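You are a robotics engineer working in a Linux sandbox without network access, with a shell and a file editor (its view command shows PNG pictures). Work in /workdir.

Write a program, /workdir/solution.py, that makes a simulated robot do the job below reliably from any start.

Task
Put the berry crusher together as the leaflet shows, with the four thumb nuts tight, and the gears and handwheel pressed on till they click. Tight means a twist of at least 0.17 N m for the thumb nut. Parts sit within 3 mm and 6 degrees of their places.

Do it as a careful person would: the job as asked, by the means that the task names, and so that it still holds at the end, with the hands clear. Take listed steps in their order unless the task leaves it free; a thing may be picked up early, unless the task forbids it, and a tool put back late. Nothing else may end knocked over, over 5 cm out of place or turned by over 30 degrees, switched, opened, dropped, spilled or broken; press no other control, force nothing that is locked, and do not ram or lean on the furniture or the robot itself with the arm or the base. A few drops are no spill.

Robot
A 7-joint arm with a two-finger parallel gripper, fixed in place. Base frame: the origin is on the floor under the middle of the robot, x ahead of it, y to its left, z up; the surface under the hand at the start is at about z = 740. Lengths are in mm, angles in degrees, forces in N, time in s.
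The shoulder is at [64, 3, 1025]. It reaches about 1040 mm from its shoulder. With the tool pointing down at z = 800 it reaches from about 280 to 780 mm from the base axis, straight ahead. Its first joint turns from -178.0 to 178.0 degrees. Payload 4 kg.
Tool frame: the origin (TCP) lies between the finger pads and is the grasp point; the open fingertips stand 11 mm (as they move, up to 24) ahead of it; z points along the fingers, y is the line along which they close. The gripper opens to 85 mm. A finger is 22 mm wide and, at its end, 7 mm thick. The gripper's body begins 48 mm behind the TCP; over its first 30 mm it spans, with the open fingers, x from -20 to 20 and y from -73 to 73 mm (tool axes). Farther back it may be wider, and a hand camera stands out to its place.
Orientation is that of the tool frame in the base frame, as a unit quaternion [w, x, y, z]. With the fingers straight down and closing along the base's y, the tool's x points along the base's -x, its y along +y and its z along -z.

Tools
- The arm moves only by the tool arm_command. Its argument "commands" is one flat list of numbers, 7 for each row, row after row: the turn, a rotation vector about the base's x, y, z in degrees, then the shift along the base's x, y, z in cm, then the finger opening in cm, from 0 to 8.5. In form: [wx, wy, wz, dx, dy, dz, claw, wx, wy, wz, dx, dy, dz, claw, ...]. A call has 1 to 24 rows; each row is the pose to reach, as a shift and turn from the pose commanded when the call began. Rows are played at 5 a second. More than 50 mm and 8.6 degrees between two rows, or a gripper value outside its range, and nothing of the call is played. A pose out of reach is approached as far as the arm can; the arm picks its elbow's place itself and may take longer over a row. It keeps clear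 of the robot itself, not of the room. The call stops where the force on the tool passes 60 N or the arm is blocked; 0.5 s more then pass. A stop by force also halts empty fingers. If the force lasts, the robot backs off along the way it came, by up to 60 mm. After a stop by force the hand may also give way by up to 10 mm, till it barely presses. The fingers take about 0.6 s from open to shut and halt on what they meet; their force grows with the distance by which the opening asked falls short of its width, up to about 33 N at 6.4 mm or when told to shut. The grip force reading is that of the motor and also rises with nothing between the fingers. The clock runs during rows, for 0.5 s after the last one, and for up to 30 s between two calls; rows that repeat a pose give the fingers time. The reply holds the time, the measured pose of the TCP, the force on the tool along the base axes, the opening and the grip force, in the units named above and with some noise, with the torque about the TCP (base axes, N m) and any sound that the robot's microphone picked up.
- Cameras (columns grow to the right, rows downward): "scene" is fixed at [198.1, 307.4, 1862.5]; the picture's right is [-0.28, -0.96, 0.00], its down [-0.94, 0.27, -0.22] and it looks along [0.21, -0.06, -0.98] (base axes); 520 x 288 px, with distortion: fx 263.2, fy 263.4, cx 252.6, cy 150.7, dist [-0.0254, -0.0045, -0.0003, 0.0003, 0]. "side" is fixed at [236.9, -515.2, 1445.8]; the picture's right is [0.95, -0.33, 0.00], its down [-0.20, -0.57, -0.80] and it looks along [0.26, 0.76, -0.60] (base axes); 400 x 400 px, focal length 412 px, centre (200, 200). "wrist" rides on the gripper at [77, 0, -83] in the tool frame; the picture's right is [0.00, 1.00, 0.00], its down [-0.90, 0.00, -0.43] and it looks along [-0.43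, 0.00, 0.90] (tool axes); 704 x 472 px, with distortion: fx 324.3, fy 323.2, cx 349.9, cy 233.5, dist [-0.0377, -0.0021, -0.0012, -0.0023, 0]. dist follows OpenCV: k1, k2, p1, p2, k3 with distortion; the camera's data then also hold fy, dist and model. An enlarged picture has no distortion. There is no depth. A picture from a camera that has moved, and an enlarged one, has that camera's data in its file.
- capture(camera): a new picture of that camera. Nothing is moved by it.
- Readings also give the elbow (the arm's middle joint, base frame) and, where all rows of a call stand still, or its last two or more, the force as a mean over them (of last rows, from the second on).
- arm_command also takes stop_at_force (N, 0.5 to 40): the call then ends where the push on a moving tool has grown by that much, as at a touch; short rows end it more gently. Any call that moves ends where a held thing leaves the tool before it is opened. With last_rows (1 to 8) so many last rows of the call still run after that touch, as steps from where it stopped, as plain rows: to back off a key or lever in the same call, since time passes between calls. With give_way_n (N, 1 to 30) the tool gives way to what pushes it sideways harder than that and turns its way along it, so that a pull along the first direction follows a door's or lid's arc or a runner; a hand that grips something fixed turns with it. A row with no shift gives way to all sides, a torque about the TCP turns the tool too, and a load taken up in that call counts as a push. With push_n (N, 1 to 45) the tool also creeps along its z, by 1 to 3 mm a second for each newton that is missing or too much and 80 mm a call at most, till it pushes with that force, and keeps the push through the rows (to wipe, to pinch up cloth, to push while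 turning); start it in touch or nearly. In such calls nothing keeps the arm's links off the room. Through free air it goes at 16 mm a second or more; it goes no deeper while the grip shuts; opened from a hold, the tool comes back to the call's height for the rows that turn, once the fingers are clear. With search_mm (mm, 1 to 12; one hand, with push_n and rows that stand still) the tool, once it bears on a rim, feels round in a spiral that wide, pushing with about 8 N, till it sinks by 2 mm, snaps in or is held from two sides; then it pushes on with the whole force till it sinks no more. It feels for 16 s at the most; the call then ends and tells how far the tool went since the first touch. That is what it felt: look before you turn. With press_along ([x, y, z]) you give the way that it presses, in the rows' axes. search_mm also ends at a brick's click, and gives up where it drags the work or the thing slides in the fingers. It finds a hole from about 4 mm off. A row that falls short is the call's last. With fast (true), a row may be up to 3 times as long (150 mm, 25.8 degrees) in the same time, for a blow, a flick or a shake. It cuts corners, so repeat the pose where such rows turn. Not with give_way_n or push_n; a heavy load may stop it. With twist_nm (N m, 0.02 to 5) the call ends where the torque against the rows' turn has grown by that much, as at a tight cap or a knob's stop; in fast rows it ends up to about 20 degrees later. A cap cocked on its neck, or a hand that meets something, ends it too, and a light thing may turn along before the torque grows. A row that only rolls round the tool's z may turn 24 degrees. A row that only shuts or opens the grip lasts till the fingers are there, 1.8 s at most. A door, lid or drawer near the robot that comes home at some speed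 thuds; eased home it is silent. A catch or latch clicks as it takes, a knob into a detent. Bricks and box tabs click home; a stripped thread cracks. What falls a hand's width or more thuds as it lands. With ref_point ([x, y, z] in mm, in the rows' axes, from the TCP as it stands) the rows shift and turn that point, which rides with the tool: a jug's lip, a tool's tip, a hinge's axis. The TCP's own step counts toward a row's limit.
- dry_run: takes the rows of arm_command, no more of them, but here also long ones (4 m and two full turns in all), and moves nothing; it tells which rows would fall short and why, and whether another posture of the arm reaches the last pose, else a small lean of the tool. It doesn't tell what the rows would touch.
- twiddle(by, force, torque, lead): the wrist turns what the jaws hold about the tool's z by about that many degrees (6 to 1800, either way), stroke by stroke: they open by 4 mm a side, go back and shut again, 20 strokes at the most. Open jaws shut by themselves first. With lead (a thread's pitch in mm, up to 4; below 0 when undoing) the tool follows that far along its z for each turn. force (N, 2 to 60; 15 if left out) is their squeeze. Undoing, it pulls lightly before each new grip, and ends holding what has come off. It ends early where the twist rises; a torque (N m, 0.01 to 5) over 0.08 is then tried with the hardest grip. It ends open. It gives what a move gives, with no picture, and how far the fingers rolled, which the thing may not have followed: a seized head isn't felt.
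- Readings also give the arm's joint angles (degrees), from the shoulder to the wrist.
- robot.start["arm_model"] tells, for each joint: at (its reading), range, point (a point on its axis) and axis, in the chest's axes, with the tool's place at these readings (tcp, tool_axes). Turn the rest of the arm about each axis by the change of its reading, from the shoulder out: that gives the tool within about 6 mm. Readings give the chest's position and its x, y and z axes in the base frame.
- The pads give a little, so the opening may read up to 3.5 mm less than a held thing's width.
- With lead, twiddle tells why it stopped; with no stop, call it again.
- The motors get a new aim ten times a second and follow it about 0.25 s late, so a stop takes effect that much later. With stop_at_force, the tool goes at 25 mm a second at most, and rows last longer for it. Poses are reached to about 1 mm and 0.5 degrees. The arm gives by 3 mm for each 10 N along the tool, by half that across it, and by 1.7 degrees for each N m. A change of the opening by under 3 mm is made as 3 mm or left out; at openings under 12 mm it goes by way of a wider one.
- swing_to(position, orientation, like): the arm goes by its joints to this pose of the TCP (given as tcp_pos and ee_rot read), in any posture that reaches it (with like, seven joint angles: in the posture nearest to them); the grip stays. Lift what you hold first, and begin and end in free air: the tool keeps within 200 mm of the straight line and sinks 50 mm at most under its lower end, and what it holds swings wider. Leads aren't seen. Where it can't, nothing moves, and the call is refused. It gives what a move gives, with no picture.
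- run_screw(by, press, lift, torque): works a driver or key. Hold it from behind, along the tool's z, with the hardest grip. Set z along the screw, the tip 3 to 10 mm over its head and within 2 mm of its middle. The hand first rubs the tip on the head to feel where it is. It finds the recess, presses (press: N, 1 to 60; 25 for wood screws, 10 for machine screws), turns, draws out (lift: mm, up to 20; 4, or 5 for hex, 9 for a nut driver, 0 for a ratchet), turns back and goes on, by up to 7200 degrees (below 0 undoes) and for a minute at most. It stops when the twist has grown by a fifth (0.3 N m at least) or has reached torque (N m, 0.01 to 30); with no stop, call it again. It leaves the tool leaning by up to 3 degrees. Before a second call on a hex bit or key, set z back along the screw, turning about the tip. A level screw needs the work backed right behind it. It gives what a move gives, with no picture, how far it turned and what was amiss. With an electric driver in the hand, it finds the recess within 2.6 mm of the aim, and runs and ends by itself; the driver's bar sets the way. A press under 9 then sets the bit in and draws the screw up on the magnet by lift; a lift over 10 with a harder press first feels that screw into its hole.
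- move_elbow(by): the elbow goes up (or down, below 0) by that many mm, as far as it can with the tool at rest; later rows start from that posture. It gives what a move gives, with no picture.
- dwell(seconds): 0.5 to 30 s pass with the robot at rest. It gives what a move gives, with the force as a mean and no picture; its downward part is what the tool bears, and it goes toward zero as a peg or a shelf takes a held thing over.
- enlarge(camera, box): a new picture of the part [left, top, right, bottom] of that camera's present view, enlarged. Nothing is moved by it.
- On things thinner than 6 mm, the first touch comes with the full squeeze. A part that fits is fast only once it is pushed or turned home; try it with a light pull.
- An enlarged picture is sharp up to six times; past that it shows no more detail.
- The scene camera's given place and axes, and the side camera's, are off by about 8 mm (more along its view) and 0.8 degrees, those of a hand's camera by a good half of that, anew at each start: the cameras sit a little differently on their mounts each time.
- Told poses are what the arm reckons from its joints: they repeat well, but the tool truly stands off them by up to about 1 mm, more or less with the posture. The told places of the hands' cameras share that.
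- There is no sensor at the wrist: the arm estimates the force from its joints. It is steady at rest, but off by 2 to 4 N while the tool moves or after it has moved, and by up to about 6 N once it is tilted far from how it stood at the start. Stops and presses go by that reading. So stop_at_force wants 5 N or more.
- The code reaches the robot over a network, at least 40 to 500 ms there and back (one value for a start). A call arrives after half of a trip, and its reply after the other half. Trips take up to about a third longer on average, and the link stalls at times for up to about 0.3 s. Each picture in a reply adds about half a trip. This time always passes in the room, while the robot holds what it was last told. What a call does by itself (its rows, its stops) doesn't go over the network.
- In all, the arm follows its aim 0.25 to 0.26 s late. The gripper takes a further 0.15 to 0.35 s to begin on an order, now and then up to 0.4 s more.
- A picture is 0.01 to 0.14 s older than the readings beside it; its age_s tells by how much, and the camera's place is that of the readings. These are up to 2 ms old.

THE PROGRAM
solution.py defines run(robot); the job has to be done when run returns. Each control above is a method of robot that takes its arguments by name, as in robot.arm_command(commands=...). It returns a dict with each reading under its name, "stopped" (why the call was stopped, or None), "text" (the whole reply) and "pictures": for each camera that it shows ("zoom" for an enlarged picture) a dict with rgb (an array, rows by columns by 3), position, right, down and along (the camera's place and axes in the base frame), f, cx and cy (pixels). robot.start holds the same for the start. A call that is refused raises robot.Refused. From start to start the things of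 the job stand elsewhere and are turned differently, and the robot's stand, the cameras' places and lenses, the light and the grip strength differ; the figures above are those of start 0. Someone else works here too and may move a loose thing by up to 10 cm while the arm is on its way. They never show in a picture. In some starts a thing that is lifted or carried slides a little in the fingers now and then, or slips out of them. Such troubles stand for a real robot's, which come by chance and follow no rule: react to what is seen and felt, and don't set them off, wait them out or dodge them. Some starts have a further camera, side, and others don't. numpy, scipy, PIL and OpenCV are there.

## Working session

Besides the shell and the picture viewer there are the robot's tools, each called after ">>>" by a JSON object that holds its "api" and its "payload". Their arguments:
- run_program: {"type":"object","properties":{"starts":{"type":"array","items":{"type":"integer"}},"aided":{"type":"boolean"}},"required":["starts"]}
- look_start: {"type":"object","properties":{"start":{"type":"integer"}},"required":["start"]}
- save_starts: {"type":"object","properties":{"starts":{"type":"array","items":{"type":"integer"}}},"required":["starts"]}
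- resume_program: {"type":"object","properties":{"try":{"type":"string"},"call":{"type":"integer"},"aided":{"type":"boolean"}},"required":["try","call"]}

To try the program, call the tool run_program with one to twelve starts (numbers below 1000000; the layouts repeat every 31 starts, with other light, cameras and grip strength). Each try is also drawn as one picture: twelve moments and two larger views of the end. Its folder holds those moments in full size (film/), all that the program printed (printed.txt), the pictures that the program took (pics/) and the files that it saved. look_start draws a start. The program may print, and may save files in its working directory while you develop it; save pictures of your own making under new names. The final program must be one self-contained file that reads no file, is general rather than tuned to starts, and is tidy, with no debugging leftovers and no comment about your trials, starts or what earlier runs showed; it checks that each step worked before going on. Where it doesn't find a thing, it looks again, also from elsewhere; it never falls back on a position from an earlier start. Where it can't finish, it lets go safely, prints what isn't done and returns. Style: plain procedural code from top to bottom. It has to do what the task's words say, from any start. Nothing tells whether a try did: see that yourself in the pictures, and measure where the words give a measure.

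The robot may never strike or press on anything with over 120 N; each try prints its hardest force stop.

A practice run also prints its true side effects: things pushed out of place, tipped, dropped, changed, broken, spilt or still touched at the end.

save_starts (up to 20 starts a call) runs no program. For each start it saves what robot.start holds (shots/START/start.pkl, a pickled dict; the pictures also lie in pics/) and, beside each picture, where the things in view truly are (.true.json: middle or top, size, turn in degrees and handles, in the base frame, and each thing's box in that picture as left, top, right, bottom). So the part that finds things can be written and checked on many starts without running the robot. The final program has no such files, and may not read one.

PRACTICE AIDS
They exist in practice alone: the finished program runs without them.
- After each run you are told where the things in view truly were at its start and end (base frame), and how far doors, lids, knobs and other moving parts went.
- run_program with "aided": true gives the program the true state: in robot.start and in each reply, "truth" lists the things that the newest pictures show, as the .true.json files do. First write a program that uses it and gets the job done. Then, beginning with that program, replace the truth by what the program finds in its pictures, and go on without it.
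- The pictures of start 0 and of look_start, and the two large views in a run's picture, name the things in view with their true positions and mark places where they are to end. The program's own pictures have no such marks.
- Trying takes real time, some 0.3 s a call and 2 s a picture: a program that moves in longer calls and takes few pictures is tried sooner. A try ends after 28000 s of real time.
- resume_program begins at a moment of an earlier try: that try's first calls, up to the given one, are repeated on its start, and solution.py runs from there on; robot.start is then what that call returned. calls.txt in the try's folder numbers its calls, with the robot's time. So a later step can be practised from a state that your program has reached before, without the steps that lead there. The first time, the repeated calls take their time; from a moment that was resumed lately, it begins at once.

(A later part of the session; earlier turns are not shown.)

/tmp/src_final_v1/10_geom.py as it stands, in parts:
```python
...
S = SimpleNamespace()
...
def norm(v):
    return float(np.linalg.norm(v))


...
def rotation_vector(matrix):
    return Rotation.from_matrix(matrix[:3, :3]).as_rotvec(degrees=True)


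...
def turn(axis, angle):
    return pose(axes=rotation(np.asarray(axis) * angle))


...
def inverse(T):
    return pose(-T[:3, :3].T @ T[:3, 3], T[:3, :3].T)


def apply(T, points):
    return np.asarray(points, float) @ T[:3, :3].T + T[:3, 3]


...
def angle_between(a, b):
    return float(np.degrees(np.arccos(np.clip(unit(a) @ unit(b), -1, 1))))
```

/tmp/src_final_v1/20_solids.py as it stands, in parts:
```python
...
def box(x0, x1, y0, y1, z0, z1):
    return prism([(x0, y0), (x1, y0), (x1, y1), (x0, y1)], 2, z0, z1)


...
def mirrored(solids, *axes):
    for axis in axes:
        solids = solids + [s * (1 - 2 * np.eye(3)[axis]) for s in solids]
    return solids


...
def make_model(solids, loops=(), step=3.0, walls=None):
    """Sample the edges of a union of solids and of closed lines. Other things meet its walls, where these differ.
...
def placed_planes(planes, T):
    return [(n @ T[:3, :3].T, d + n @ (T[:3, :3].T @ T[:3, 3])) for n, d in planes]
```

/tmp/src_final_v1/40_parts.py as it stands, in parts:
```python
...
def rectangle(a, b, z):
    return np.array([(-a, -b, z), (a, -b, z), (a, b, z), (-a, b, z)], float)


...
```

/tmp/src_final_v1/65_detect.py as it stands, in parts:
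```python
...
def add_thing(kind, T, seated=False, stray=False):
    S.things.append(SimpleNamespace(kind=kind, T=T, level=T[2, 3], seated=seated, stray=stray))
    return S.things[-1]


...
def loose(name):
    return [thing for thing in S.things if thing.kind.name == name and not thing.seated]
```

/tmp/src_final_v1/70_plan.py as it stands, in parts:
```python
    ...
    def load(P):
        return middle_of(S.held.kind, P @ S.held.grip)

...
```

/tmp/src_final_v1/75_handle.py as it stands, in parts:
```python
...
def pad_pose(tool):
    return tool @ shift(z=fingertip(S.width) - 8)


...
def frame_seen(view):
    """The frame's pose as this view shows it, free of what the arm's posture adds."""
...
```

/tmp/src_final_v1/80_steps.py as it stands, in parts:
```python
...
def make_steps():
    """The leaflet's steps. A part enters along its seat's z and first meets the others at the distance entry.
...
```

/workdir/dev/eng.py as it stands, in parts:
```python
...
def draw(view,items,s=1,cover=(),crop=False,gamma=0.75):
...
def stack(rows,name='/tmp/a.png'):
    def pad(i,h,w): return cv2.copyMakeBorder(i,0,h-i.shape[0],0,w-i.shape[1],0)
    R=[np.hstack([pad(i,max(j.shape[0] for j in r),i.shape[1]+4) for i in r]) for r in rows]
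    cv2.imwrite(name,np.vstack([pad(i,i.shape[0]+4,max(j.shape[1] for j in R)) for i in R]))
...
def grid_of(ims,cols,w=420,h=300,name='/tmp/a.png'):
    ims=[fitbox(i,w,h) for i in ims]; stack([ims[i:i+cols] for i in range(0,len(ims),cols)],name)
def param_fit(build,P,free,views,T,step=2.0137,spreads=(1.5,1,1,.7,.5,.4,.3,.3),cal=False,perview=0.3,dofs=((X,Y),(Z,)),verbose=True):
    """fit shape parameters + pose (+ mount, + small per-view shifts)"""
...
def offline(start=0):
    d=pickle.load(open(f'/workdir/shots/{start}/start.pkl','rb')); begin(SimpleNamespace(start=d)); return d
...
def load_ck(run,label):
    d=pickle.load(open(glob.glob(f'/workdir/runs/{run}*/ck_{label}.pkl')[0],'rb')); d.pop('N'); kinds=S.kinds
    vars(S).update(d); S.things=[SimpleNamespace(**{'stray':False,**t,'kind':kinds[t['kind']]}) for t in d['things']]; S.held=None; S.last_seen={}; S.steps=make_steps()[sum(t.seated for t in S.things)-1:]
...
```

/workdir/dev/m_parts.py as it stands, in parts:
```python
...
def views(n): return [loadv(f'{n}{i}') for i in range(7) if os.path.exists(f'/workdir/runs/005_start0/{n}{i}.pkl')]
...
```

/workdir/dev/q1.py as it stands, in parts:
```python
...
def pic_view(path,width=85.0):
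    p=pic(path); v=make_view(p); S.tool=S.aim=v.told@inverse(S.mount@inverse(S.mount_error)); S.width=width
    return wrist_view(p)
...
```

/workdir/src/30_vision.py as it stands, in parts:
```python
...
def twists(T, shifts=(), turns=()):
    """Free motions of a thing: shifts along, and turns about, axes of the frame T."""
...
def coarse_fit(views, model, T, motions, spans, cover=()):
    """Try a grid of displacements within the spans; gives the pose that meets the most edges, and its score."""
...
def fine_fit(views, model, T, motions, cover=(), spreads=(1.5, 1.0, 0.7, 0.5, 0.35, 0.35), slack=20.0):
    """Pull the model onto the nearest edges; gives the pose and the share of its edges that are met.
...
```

```bash
cd /workdir; tail -62 runs/027_start19/calls.txt | tr '\n' ';'; echo; ls runs/027_start19/pics/*.png | tail -24 | xargs -n1 basename | tr '\n' ' '; cat > dev/q2.py <<'EOF'
exec(open('dev/q1.py').read().split("if __name__")[0])
run=sys.argv[1]; offline(int(run.split('start')[1])); load_ck(run,'s0')
files=sorted(glob.glob(f'runs/{run}/pics/*.json'))[-int(sys.argv[2]):]
ims=[]
for f in files:
    v=pic_view(f,3); print(f[-15:], apply(inverse(S.frame),S.tool[:3,3]).round(1), (S.frame[:3,:3].T@S.tool[:3,2]).round(2))
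    ims.append(draw(v,[]))
grid_of(ims[-12:],3,520,350)
EOF
python3 dev/q2.py 027_start19 24
```

```text
659 1958.4 s capture;660 1962.3 s arm_command;661 1962.6 s capture;662 1966.4 s arm_command;663 1966.7 s capture;664 1968.7 s arm_command;665 1969.0 s capture;666 1970.9 s arm_command;667 1972.2 s arm_command;668 1973.4 s arm_command;669 1974.7 s arm_command;670 1975.0 s capture;671 1979.0 s arm_command;672 1979.3 s capture;673 1983.2 s arm_command;674 1983.5 s capture;675 1985.5 s arm_command;676 1985.8 s capture;677 1987.7 s arm_command;678 1988.9 s arm_command;679 1990.1 s arm_command;680 1991.4 s arm_command;681 1991.7 s capture;682 1995.6 s arm_command;683 1995.9 s capture;684 1999.7 s arm_command;685 2000.1 s capture;686 2002.0 s arm_command;687 2002.3 s capture;688 2004.3 s arm_command;689 2005.5 s arm_command;690 2006.7 s arm_command;691 2008.0 s arm_command;692 2008.3 s capture;693 2012.2 s arm_command;694 2012.5 s capture;695 2016.3 s arm_command;696 2016.6 s capture;697 2018.5 s arm_command;698 2018.9 s capture;699 2020.8 s arm_command;700 2022.0 s arm_command;701 2023.2 s arm_command;702 2024.5 s arm_command;703 2024.8 s capture;704 2028.8 s arm_command;705 2029.1 s capture;706 2033.0 s arm_command;707 2033.3 s capture;708 2035.2 s arm_command;709 2035.6 s capture;710 2037.5 s arm_command;711 2038.7 s arm_command;712 2039.9 s arm_command;713 2041.2 s arm_command;714 2041.5 s capture;715 2045.2 s arm_command;716 2045.6 s capture;717 2048.8 s arm_command;718 2050.4 s arm_command;719 2050.7 s capture;720 2052.5 s arm_command;
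714_wrist.png 719_wrist.png 721_wrist.png 723_wrist.png 725_wrist.png 730_wrist.png 732_wrist.png 734_wrist.png 736_wrist.png 741_wrist.png 743_wrist.png 745_wrist.png 747_wrist.png 752_wrist.png 754_wrist.png 756_wrist.png 758_wrist.png 764_wrist.png 766_wrist.png 768_wrist.png 770_wrist.png 775_wrist.png 777_wrist.png 780_wrist.png /714_wrist.json [ -2.5 -63.2 247. ] [-0.01  0.01 -1.  ]
/719_wrist.json [ -1.7 -63.6 234.5] [-0.01  0.01 -1.  ]
/721_wrist.json [ -1.8 -64.5 209.4] [-0.01  0.01 -1.  ]
/723_wrist.json [ -2.  -64.2 252.2] [-0.01  0.01 -1.  ]
/725_wrist.json [ -1.6 -67.2 246.4] [-0.01  0.01 -1.  ]
/730_wrist.json [ -2.  -67.5 234.3] [-0.01  0.01 -1.  ]
/732_wrist.json [ -1.9 -66.9 209.4] [-0.    0.01 -1.  ]
/734_wrist.json [ -2.1 -67.5 252.7] [-0.    0.01 -1.  ]
/736_wrist.json [  0.  -64.1 246.3] [-0.01  0.01 -1.  ]
/741_wrist.json [ -0.4 -63.5 235. ] [-0.01  0.01 -1.  ]
/743_wrist.json [ -0.7 -64.6 209.5] [-0.    0.01 -1.  ]
/745_wrist.json [ -0.9 -64.6 253. ] [-0.    0.01 -1.  ]
/747_wrist.json [ -3.8 -67.1 246.5] [-0.01  0.01 -1.  ]
/752_wrist.json [ -3.9 -67.4 234.4] [-0.01  0.01 -1.  ]
/754_wrist.json [ -3.6 -66.9 209.4] [-0.01  0.01 -1.  ]
/756_wrist.json [ -4.2 -67.1 251.7] [-0.01  0.01 -1.  ]
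/758_wrist.json [ -0.2 -67.4 246.4] [-0.01  0.01 -1.  ]
/764_wrist.json [ -0.1 -67.2 234.4] [-0.01  0.01 -1.  ]
/766_wrist.json [ -0.6 -67.  209.2] [-0.    0.01 -1.  ]
/768_wrist.json [ -0.7 -66.9 252.7] [-0.    0.01 -1.  ]
/770_wrist.json [ -3.7 -63.9 246.8] [-0.01  0.01 -1.  ]
/775_wrist.json [ -3.2 -63.7 235.1] [-0.01  0.   -1.  ]
/777_wrist.json [ -2.7 -63.9 207.2] [-0.01  0.01 -1.  ]
/780_wrist.json [ -3.  -64.2 250.4] [-0.01  0.01 -1.  ]
```

View /tmp/a.png

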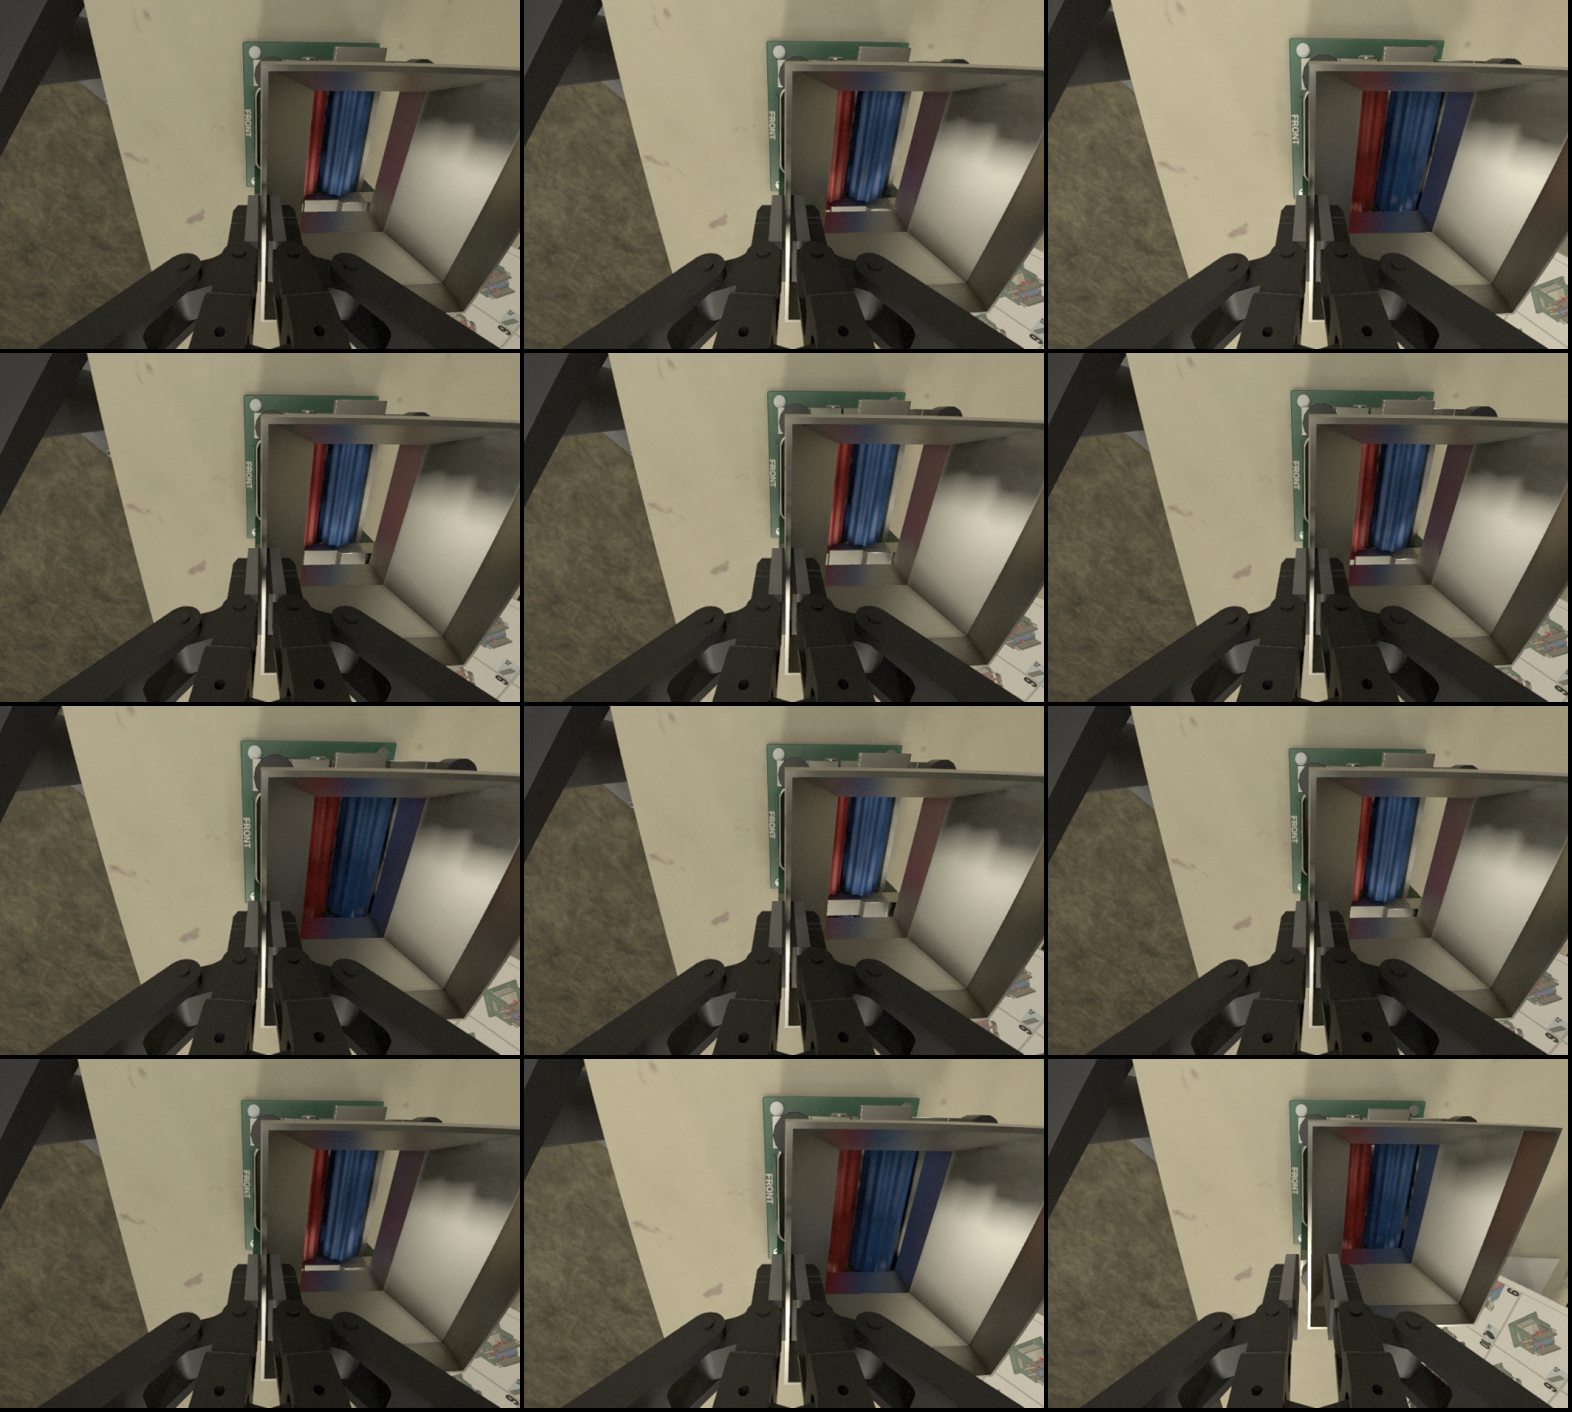

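```bash
cd /workdir; cat > dev/q3.py <<'EOF'
exec(open('dev/q1.py').read().split("if __name__")[0])
run=sys.argv[1]; offline(int(run.split('start')[1])); load_ck(run,'s0')
hop=loose('hopper')[0]; rest=hop.T.copy(); model=hop.kind.model
steps=make_steps(); S.things=[S.things[0]]
for st in steps[:-1]: add_thing(S.kinds[st.name],S.frame@st.seat,seated=True)
files=sorted(glob.glob(f'runs/{run}/pics/*.json'))[-int(sys.argv[2]):]
ims=[]; grip=None
for f in files:
    v=pic_view(f,3); t=apply(inverse(S.frame),S.tool[:3,3])
    near=norm(S.tool[:2,3]-rest[:2,3])<130 and grip is None
    if not near and grip is None and norm(t[:2])<100 and 'last' in globals(): grip=last
    if near or grip is not None:
        T0=rest if near else S.tool@grip
        mo=twists(pad_pose(S.tool),(X,Y,Z),(X,Y,Z))
        T=coarse_fit([v],model,T0,mo[[0,2,4]],(8,8,6))[0]
        T,met=fine_fit([v],model,T,mo,spreads=(2,1.5,1,1,.7,.7,.5,.5,.35,.35),slack=10)
        last=inverse(S.tool)@T
        if near: D=inverse(rest)@T
        else:
            F=frame_seen(v); D=inverse(F@steps[-1].seat)@T
            if D[0,0]<0: D=D@turn(Z,180)
        print(f[-15:-11], 'rest' if near else 'seat', t.round(1), 'hop',D[:3,3].round(1),rotation_vector(D).round(1),round(met,2), 'grip',last[:3,3].round(1), 'F',None if near else (inverse(S.frame)@F)[:3,3].round(1))
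        ims.append(draw(v,[(model,T)],2))
    else: print(f[-15:-11],t.round())
stack([[ims[-1]]]); cv2.imwrite('/tmp/b.png',ims[-2])
EOF
python3 dev/q3.py 027_start19 52
```

```text
/634 [353.  60.  33.]
/636 [353.  60.  33.]
/640 [186. -25.  92.]
/642 [178. -25.  92.]
/647 [166. -25.  92.]
/649 [144. -24.  92.]
/652 [202. -46. 105.]
/656 rest [-309.    59.9  163. ] hop [ 4.6  0.4 -1.5] [ 0.4 -1.4 -0.3] 0.61 grip [ -4.6  65.3 164.6] F None
/658 rest [-307.    59.6  124.6] hop [-0.3  0.9 -2.1] [ 0.9  0.6 -0.2] 0.74 grip [  1.7  67.9 126.9] F None
/660 rest [-306.3   59.9   93.4] hop [ 5.6  3.3 -4.3] [ 2.3 -3.  -0.4] 0.66 grip [-5.1 70.9 97.9] F None
/662 rest [-306.3   59.9   93.5] hop [ 5.5  1.  -2.1] [ 1.5 -2.5 -1.2] 0.61 grip [-5.  68.7 95.7] F None
/667 seat [ -1.9 -65.9 263.4] hop [-0.1  0.5 54.2] [ 0.6 -0.3 -0. ] 0.87 grip [ 0.4 67.  95.6] F [-0.6  0.1  0.2]
/669 seat [ -1.3 -66.4 247.2] hop [-1.6  1.2 38.9] [ 1.2  0.8 -0. ] 0.88 grip [ 1.  67.1 95.5] F [-0.3 -0.1  0.1]
/674 seat [ -1.  -65.6 235.2] hop [-1.5  2.1 27.1] [ 1.2  1.  -0. ] 0.89 grip [ 1.1 67.1 95.5] F [-0.4 -0.3 -0. ]
/676 seat [ -0.4 -64.6 209.4] hop [ 4.9  6.6 -1.4] [ 2.6 -2.2 -1.1] 0.6 grip [-5.  69.7 98.9] F [-0.3 -0.3 -0.3]
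/678 seat [  0.4 -64.8 252.3] hop [ 2.9  4.3 42.5] [ 2.1 -0.3 -0.1] 0.8 grip [-1.8 67.8 97.5] F [-0.4 -0.1  0.2]
/680 seat [ -1.1 -65.6 246.8] hop [-5.4  7.8 36.5] [ 4.2  3.7 -1.2] 0.55 grip [ 4.2 72.3 97.9] F [-0.4 -0.2  0.1]
/685 seat [ -1.6 -65.1 234.8] hop [-1.3  3.2 24.9] [ 1.4 -0.5 -0.1] 0.66 grip [-0.6 67.  97.6] F [-0.2 -0.4 -0. ]
/687 seat [ -1.4 -65.9 209.4] hop [ 3.5  5.1 -1.6] [ 2.6 -1.9 -1.2] 0.61 grip [-5.  69.8 98.8] F [-0.3 -0.2 -0.1]
/689 seat [ -1.5 -66.2 253. ] hop [-5.5  9.8 41.6] [ 5.8  3.5 -1.4] 0.53 grip [ 4.2 74.7 99.2] F [-0.4 -0.1  0.1]
/692 seat [  0.  -65.1 246.5] hop [ 6.6  3.1 33.4] [ 1.4 -4.  -0.3] 0.69 grip [ -6.5  67.  100.6] F [-0.4 -0.2  0.1]
/697 seat [ -0.2 -65.3 234.7] hop [ 5.7  3.1 22.5] [ 1.5 -3.4 -0.2] 0.68 grip [-5.7 67.  99.9] F [-0.5 -0.3  0. ]
/699 seat [ -0.2 -65.5 209.3] hop [ 5.   5.6 -1.7] [ 2.6 -2.  -1.2] 0.58 grip [-5.  69.7 98.8] F [-0.4 -0.2 -0.1]
/701 seat [  0.1 -65.9 252.5] hop [ 5.4  4.2 40.8] [ 2.6 -2.1 -0.2] 0.81 grip [-5.  68.7 99.3] F [-0.5 -0.2  0.2]
/703 seat [ -3.8 -65.8 246.2] hop [ 0.8  2.8 33.7] [ 1.5 -3.  -0.2] 0.72 grip [ -4.3  67.1 100.1] F [-0.7 -0.4  0.2]
/708 seat [ -3.3 -65.5 234.2] hop [-2.4  3.2 24.1] [ 1.5 -0.6 -0.2] 0.7 grip [-0.7 67.  97.7] F [-0.5 -0.6  0.1]
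/710 seat [ -3.4 -65.2 209.4] hop [-0.3  6.4 -1.7] [ 2.9 -1.7 -1.2] 0.51 grip [-3.  70.2 99. ] F [-0.4 -0.3 -0.1]
/712 seat [ -3.3 -65.2 252.3] hop [-7.4  7.  43.2] [ 3.4  3.7 -1.1] 0.61 grip [ 4.3 70.9 96.8] F [-0.4 -0.1  0.1]
/714 seat [ -2.5 -63.2 247. ] hop [-6.6  9.9 36.8] [ 4.1  3.7 -1.1] 0.58 grip [ 4.3 72.1 97.7] F [-0.5  0.1  0.4]
/719 seat [ -1.7 -63.6 234.5] hop [ 1.2  4.6 23.1] [ 1.5 -1.8 -0.3] 0.63 grip [-2.6 67.  98.9] F [-0.6 -0.   0.3]
/721 seat [ -1.8 -64.5 209.4] hop [-5.8  7.2  0.9] [ 2.8  3.2 -1.3] 0.57 grip [ 4.  70.1 96.6] F [-0.3 -0.4 -0.2]
/723 seat [ -2.  -64.2 252.2] hop [-6.2  8.7 42.3] [ 4.   3.6 -1.2] 0.59 grip [ 4.2 71.8 97.6] F [-0.3  0.1  0.2]
/725 seat [ -1.6 -67.2 246.4] hop [ 1.5  0.5 34.5] [ 1.2 -2.1 -0.2] 0.64 grip [-3.  67.1 99.1] F [-0.3 -0.1  0.2]
/730 seat [ -2.  -67.5 234.3] hop [-5.9  5.6 23.1] [ 4.1  3.6 -1.3] 0.5 grip [ 4.3 72.4 98.4] F [-0.8 -0.1  0.2]
/732 seat [ -1.9 -66.9 209.4] hop [ 3.   4.3 -1.4] [ 2.8 -2.  -1. ] 0.58 grip [-4.9 69.8 98.7] F [-0.3 -0.2  0. ]
/734 seat [ -2.1 -67.5 252.7] hop [ 1.9  1.  40.9] [ 1.6 -2.7 -0.2] 0.69 grip [-3.6 67.1 99.4] F [-0.5 -0.3  0.1]
/736 seat [  0.  -64.1 246.3] hop [-4.8 10.1 35.3] [ 4.9  3.9 -1.1] 0.51 grip [ 4.2 73.4 98.5] F [-0.2  0.1  0.2]
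/741 seat [ -0.4 -63.5 235. ] hop [ 2.9  4.6 22.7] [ 1.4 -2.4 -0.2] 0.67 grip [-3.9 67.1 99.5] F [-0.3 -0.1  0.3]
/743 seat [ -0.7 -64.6 209.5] hop [ 4.5  6.3 -1.8] [ 2.4 -2.  -1.2] 0.61 grip [-5.  69.8 98.8] F [-0.3 -0.4 -0.1]
/745 seat [ -0.9 -64.6 253. ] hop [ 4.4  5.4 41.3] [ 2.7 -2.2 -0.2] 0.83 grip [-5.  69.1 99. ] F [-0.6 -0.   0.2]
/747 seat [ -3.8 -67.1 246.5] hop [ 0.6  1.6 34.1] [ 1.7 -3.  -0.1] 0.7 grip [ -4.7  67.1 100.2] F [-0.5 -0.2  0.1]
/752 seat [ -3.9 -67.4 234.4] hop [ 1.3  2.7 21.9] [ 2.6 -3.7 -0.2] 0.63 grip [ -5.6  68.6 100.3] F [-0.4 -0.2  0.1]
/754 seat [ -3.6 -66.9 209.4] hop [-0.8  4.5 -1.7] [ 2.9 -1.6 -1. ] 0.52 grip [-3.  70.  98.8] F [-0.4 -0.1  0.2]
/756 seat [ -4.2 -67.1 251.7] hop [ 1.9  0.8 38.9] [ 1.4 -4.1 -0.2] 0.7 grip [ -6.   67.  100.4] F [-0.6  0.2  0.1]
/758 seat [ -0.2 -67.4 246.4] hop [ 4.5  1.  33.7] [ 1.5 -3.  -0.2] 0.72 grip [ -4.7  67.1 100.2] F [-0.5 -0.2  0.2]
/764 seat [ -0.1 -67.2 234.4] hop [ 0.6  1.2 24.6] [ 1.6 -0.2 -0.1] 0.67 grip [-1.1 67.1 97.5] F [-0.2 -0.3  0. ]
/766 seat [ -0.6 -67.  209.2] hop [ 4.4  4.5 -1.6] [ 2.7 -2.  -1.1] 0.59 grip [-4.9 69.7 98.9] F [-0.3 -0.4 -0.1]
/768 seat [ -0.7 -66.9 252.7] hop [ 4.8  3.8 41.4] [ 3.  -2.2 -0.1] 0.82 grip [-5.  69.1 99. ] F [-0.6 -0.2  0.2]
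/770 seat [ -3.7 -63.9 246.8] hop [-2.1  4.1 35.6] [ 1.5 -1.1 -0.2] 0.63 grip [-2.  67.1 98.5] F [-0.4  0.   0.4]
/775 seat [ -3.2 -63.7 235.1] hop [ 0.2  3.9 22.6] [ 1.2 -2.4 -0.2] 0.73 grip [-3.9 67.2 99.5] F [-0.4 -0.   0.2]
/777 seat [ -2.7 -63.9 207.2] hop [-7.   9.1 -0.1] [ 3.9  3.4 -1.4] 0.61 grip [ 4.2 72.  95.2] F [-0.2 -0.2 -0.3]
/780 seat [ -3.  -64.2 250.4] hop [ 2.   5.  36.3] [ 1.8 -2.5 -0.4] 0.57 grip [ -4.8  68.4 101.6] F [-0.7  0.   0. ]
```

View /tmp/a.png

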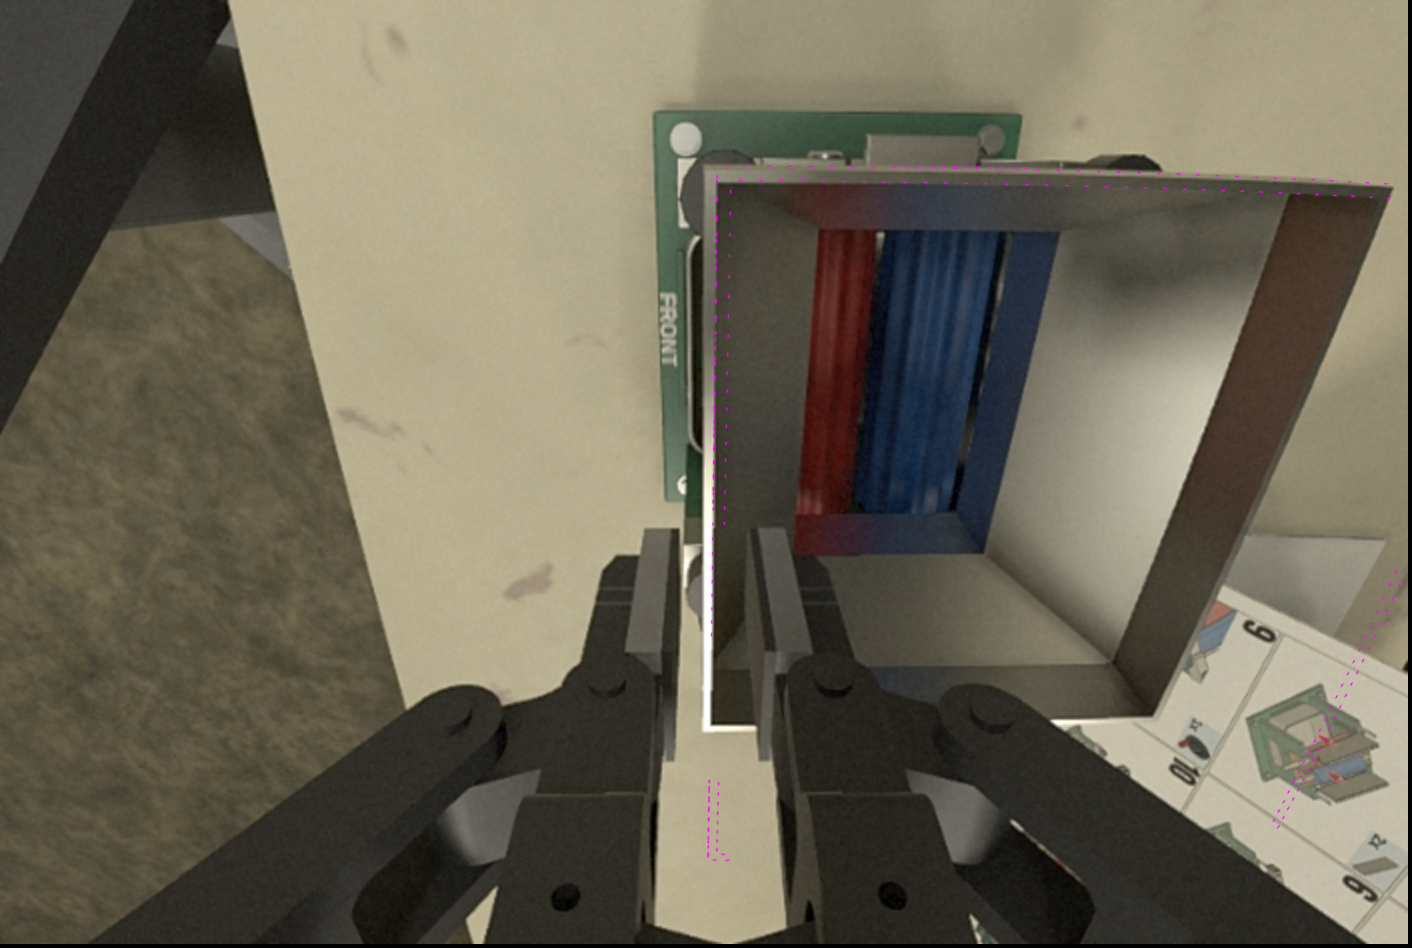

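```bash
cd /workdir; cat > dev/q4.py <<'EOF'
exec(open('dev/q1.py').read().split("if __name__")[0])
def shell(levels,t):
    rings=[np.array([rectangle(a,b,z),rectangle(a-t,b-t,z)]) for a,b,z in levels]
    return [np.array([[r[0,k-1],r[0,k],r[1,k],r[1,k-1]] for r in pair]) for pair in zip(rings,rings[1:]) for k in range(4)]
def build(a0=55.5,b0=36.4,z1=26,a1=73,b1=66,z2=66,z3=88,t=2,tx=77.8,ty=17,tz=3,z0=0):
    return (shell([(a0,b0,z0),(a0,b0,z1),(a1,b1,z2),(a1,b1,z3)],t)+mirrored([box(a0-.5,tx,-ty,ty,0,tz)],0),)
if __name__=='__main__':
  P0=dict(a0=55.5,b0=36.4,z1=26,a1=73,b1=66,z2=66,z3=88,t=2,tx=77.8,ty=17,tz=3,z0=0)
  ims=[]
  for run in sys.argv[1:]:
    offline(int(run.split('start')[1])); load_ck(run,'s0')
    hop=loose('hopper')[0]; views=[]
    for f in sorted(glob.glob(f'runs/{run}/pics/*_wrist.json'))[1:]:
        if len(views)>=12: break
        p=json.load(open(f)); c=np.array(p['position']); d=hop.T[:3,3]+44*Z-c
        if angle_between(d,p['along'])<33 and norm(d)<520 and norm(d)>170 and not (int(f[-14:-11])>300 and norm(c[:2]-hop.T[:2,3])>200): views.append(pic_view(f,85 if int(f[-14:-11])<60 else 23))
    print(run,len(views))
    P,T,m,off=param_fit(build,P0,['a0','b0','z1','a1','b1','z2','z3','t','tx','ty','z0'],views,hop.T,dofs=((X,Y),(Z,)))
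    ims+=[draw(v,[(m,T)],3,crop=True) for v in (views[0],views[len(views)//2],views[-1])]
  grid_of(ims,3,520,420)
EOF
python3 dev/q4.py 027_start19 027_start16 027_start24
```

```text
027_start19 4
{'a0': 56.28, 'b0': 36.06, 'z1': 25.91, 'a1': 72.03, 'b1': 64.82, 'z2': 67.6, 'z3': 90.2, 't': 1.64, 'tx': 78.01, 'ty': 16.7, 'z0': -1.21}
pose [278.28 634.62 739.98] 29.86 met [0.76 0.81 0.71 0.71] cal [0. 0. 0. 0. 0. 0.] off sd [0.02 0.01 0.01 0.16 0.19 0.11]
027_start16 3
{'a0': 56.48, 'b0': 35.93, 'z1': 27.59, 'a1': 72.09, 'b1': 65.69, 'z2': 65.06, 'z3': 87.92, 't': 1.79, 'tx': 76.77, 'ty': 16.69, 'z0': -1.53}
pose [326.17 658.9  739.65] 55.74 met [0.64 0.75 0.82] cal [0. 0. 0. 0. 0. 0.] off sd [0.03 0.01 0.   0.06 0.17 0.05]
027_start24 5
{'a0': 56.45, 'b0': 36.01, 'z1': 28.38, 'a1': 71.91, 'b1': 65.87, 'z2': 65.72, 'z3': 88.43, 't': 2.02, 'tx': 78.02, 'ty': 16.57, 'z0': 0.08}
pose [229.11 738.01 739.53] 57.01 met [0.81 0.78 0.86 0.8  0.79] cal [0. 0. 0. 0. 0. 0.] off sd [0.   0.   0.03 0.21 0.05 0.12]
```

View /tmp/a.png

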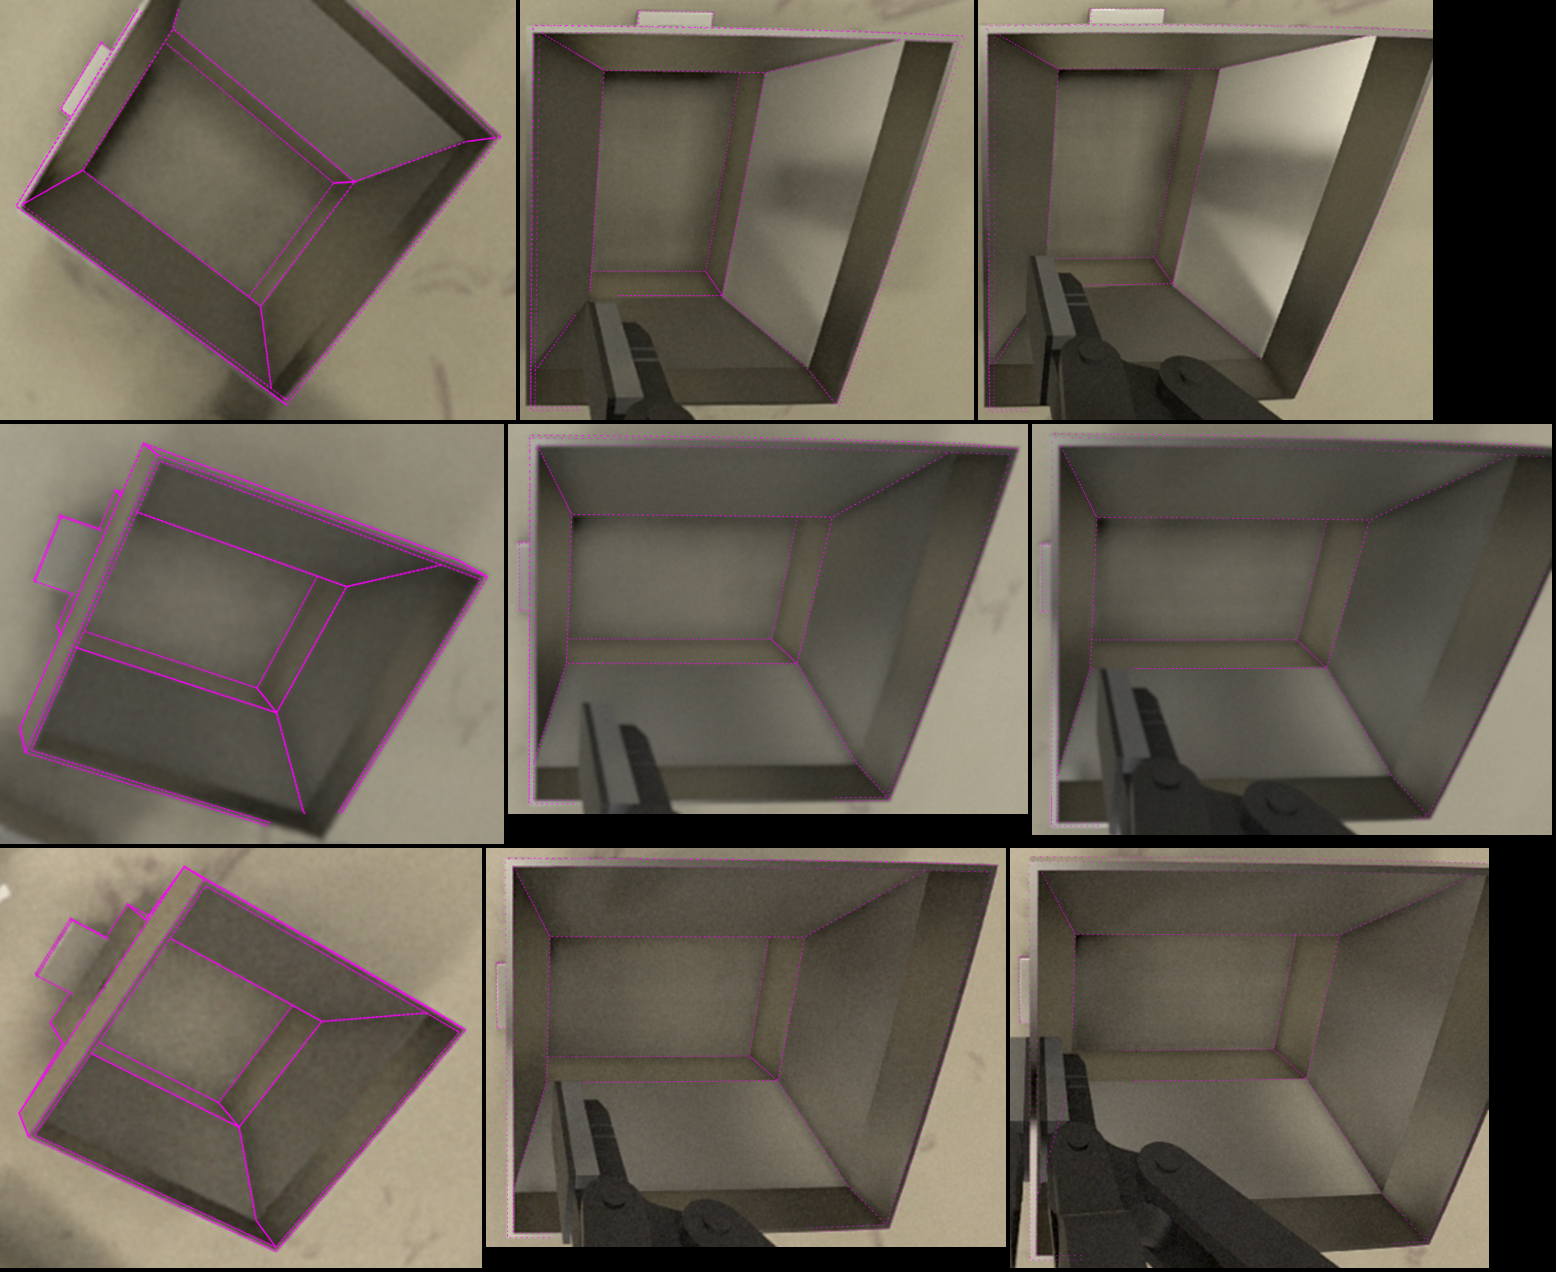

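```bash
cd /workdir; cat > dev/q5.py <<'EOF'
exec(open('dev/q4.py').read().split("if __name__")[0].split("def build")[0])
def build(a0,b0,z1,a1,b1,z2,z3,t,tx,ty,tz,z0):
    return (shell([(a0,b0,z0),(a0,b0,z1),(a1,b1,z2),(a1,b1,z3)],t)+mirrored([box(a0-.5,tx,-ty,ty,0,tz)],0),[rectangle(a1-t,b1-t,z2)])
P0=dict(a0=56.4,b0=36,z1=27.5,a1=72,b1=66,z2=66,z3=88,t=2,tx=78,ty=16.7,tz=3,z0=0)
offline(0); allv=[]; m0=make_model(*build(**P0))
for run in sorted(glob.glob('runs/025_*'))+sorted(glob.glob('runs/026_*')):
    run=run[5:]; files=sorted(glob.glob(f'runs/{run}/v*.pkl')); groups={}
    for f in files:
        d=pickle.load(open(f,'rb')); h=[t for t in d['things'] if t[0]=='hopper']
        if not h or h[0][2] or h[0][3] is not None or h[0][1][2,2]<.999: continue
        T=h[0][1]; dd=T[:3,3]+44*Z-d['T'][:3,3]
        if angle_between(dd,d['T'][:3,2])<38 and norm(dd)<330: groups.setdefault(tuple((T[:2,3]/8).round()),[]).append((int(f[-7:-4]),T))
    for g in groups.values():
        if len(g)<2: continue
        vs=[rv(run,n) for n,_ in g[-5:]]; T=g[-1][1]
        T,met=fine_fit(vs,m0,T,twists(T,(X,Y,Z),(Z,)),spreads=(2,1.5,1,.7,.5,.5)); print(run,len(vs),T[:3,3],round(met,2))
        if met>.55:
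            for v in vs: v.cover=placed_planes(v.cover,inverse(T)); v.T=inverse(T)@v.T; allv.append(v)
print(len(allv))
for free in (['a0','b0','z1','a1','z2','t','ty','tx'],['a0','b0','z1','a1','b1','z2','z3','t','ty','tx','z0']):
    P,T,m,off=param_fit(build,P0,free,allv,np.eye(4),dofs=((X,Y,Z),(Z,)),perview=0.5,step=3.0137,spreads=(1,.7,.5,.4,.3,.3))
stack([[draw(allv[-1],[(m,T)],2)]])
EOF
python3 dev/q5.py
```

```text
Traceback (most recent call last):
  File "/workdir/dev/q5.py", line 1, in <module>
    exec(open('dev/q4.py').read().split("if __name__")[0].split("def build")[0])
    ~~~~^^^^^^^^^^^^^^^^^^^^^^^^^^^^^^^^^^^^^^^^^^^^^^^^^^^^^^^^^^^^^^^^^^^^^^^^
  File "<string>", line 1
    exec(open('dev/q1.py').read().split("
                                        ^
SyntaxError: unterminated string literal (detected at line 1)
```

View /tmp/a.png

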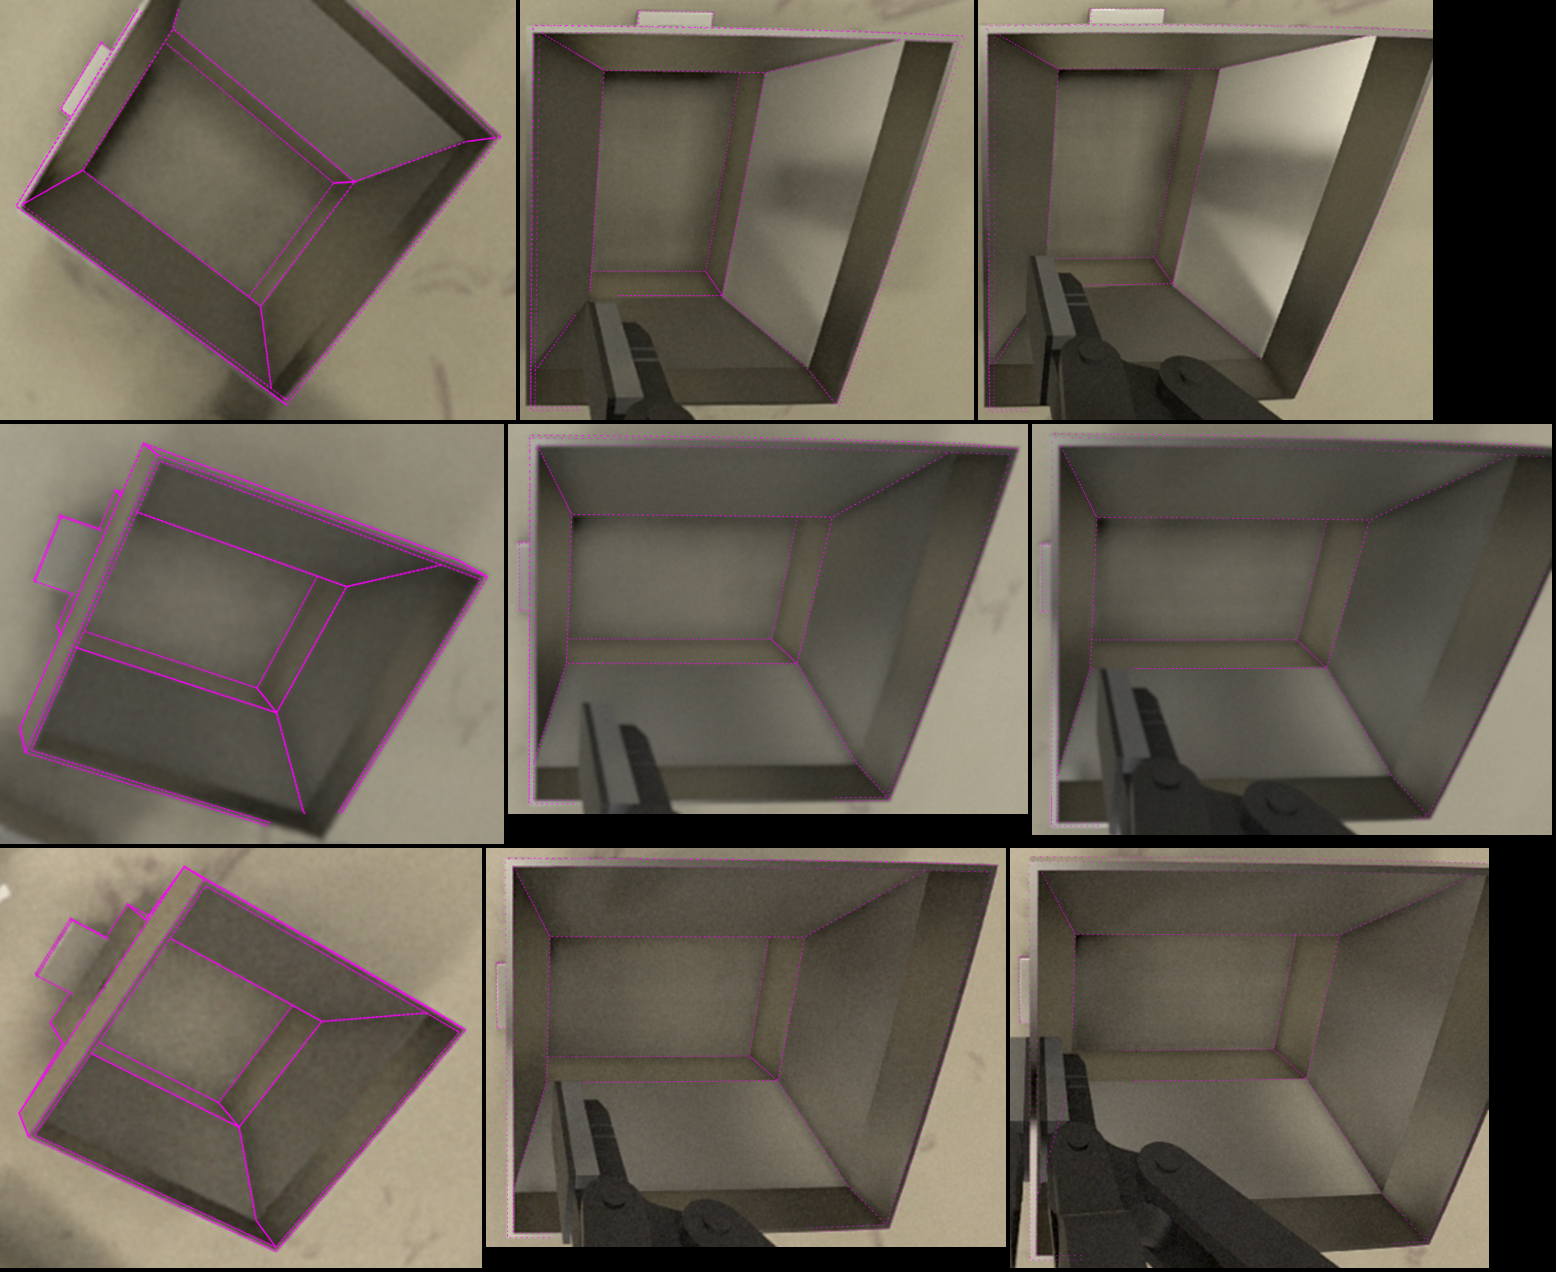

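```bash
cd /workdir; python3 - <<'EOF'
s=open('dev/q5.py').read().split('\n',1)[1]
open('dev/q5.py','w').write("""exec(open('dev/eng.py').read())
def shell(levels,t):
    rings=[np.array([rectangle(a,b,z),rectangle(a-t,b-t,z)]) for a,b,z in levels]
    return [np.array([[r[0,k-1],r[0,k],r[1,k],r[1,k-1]] for r in pair]) for pair in zip(rings,rings[1:]) for k in range(4)]
"""+s)
EOF
time python3 dev/q5.py; python3 -c "
import cv2; a=cv2.imread('/tmp/a.png'); cv2.imwrite('/tmp/a.png',a[:760,400:])"
```

```text
025_start100 2 [683.49 507.71 740.57] 0.78
025_start101 2 [260.   599.57 741.24] 0.73
025_start101 2 [260.02 599.75 741.02] 0.87
025_start102 3 [271.14 682.47 739.85] 0.83
025_start103 4 [143.2  776.04 740.51] 0.86
025_start103 4 [547.55 135.02 740.65] 0.87
025_start104 3 [261.75 743.39 741.16] 0.77
025_start97 3 [300.46 633.35 740.64] 0.85
025_start98 3 [194.02 666.7  740.9 ] 0.77
025_start99 3 [694.39 653.71 740.44] 0.8
026_start105 3 [215.5  673.36 739.97] 0.83
026_start105 3 [292.16 578.55 739.79] 0.83
026_start105 2 [163.99 348.68 739.95] 0.83
026_start106 3 [273.48 737.3  740.03] 0.78
026_start106 3 [291.75 555.01 739.97] 0.79
026_start106 3 [222.53 374.67 739.91] 0.77
026_start124 3 [335.93 693.2  739.18] 0.85
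026_start124 3 [277.38 513.6  738.76] 0.85
026_start125 5 [273.06 629.23 740.03] 0.77
026_start125 3 [326.63 439.29 739.93] 0.81
026_start127 5 [160.25 667.15 740.8 ] 0.84
026_start127 2 [211.99 613.53 740.71] 0.87
67
{'a0': 56.56, 'b0': 36.05, 'z1': 27.99, 'a1': 71.99, 'z2': 66.12, 't': 2.05, 'ty': 16.67, 'tx': 77.77}
pose [ 0.03 -0.01  0.02] 0.0 met [0.81 0.81 0.8  0.81 0.9  0.93 0.85 0.88 0.88 0.91 0.88 0.94 0.94 0.92 0.89 0.92 0.95 0.86 0.82 0.83 0.88 0.89 0.87 0.81 0.82 0.86 0.85 0.85 0.81 0.87 0.85 0.89 0.87
 0.81 0.91 0.84 0.91 0.77 0.84 0.84 0.81 0.8  0.85 0.8  0.8  0.78 0.85 0.92 0.91 0.83 0.88 0.92 0.87 0.82 0.77 0.82 0.88 0.82 0.85 0.91 0.88 0.93 0.9  0.91 0.88 0.91
 0.93] cal [0. 0. 0. 0. 0. 0.] off sd [0.02 0.03 0.02 0.14 0.13 0.15]
{'a0': 56.56, 'b0': 36.05, 'z1': 27.67, 'a1': 71.98, 'b1': 65.98, 'z2': 65.8, 'z3': 87.69, 't': 2.05, 'ty': 16.64, 'tx': 77.78, 'z0': -0.6}
pose [ 0.02 -0.02  0.38] 0.0 met [0.82 0.82 0.8  0.81 0.89 0.93 0.85 0.88 0.88 0.91 0.88 0.94 0.94 0.92 0.89 0.92 0.95 0.86 0.83 0.82 0.88 0.89 0.87 0.81 0.82 0.85 0.85 0.85 0.81 0.87 0.84 0.89 0.87
 0.81 0.91 0.84 0.92 0.77 0.84 0.85 0.82 0.8  0.85 0.8  0.8  0.78 0.85 0.92 0.92 0.83 0.88 0.92 0.87 0.88 0.77 0.81 0.87 0.81 0.85 0.9  0.9  0.94 0.9  0.91 0.87 0.91
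 0.93] cal [0. 0. 0. 0. 0. 0.] off sd [0.01 0.01 0.01 0.05 0.05 0.05]
real	0m23.939s
user	0m30.214s
sys	0m1.399s
```

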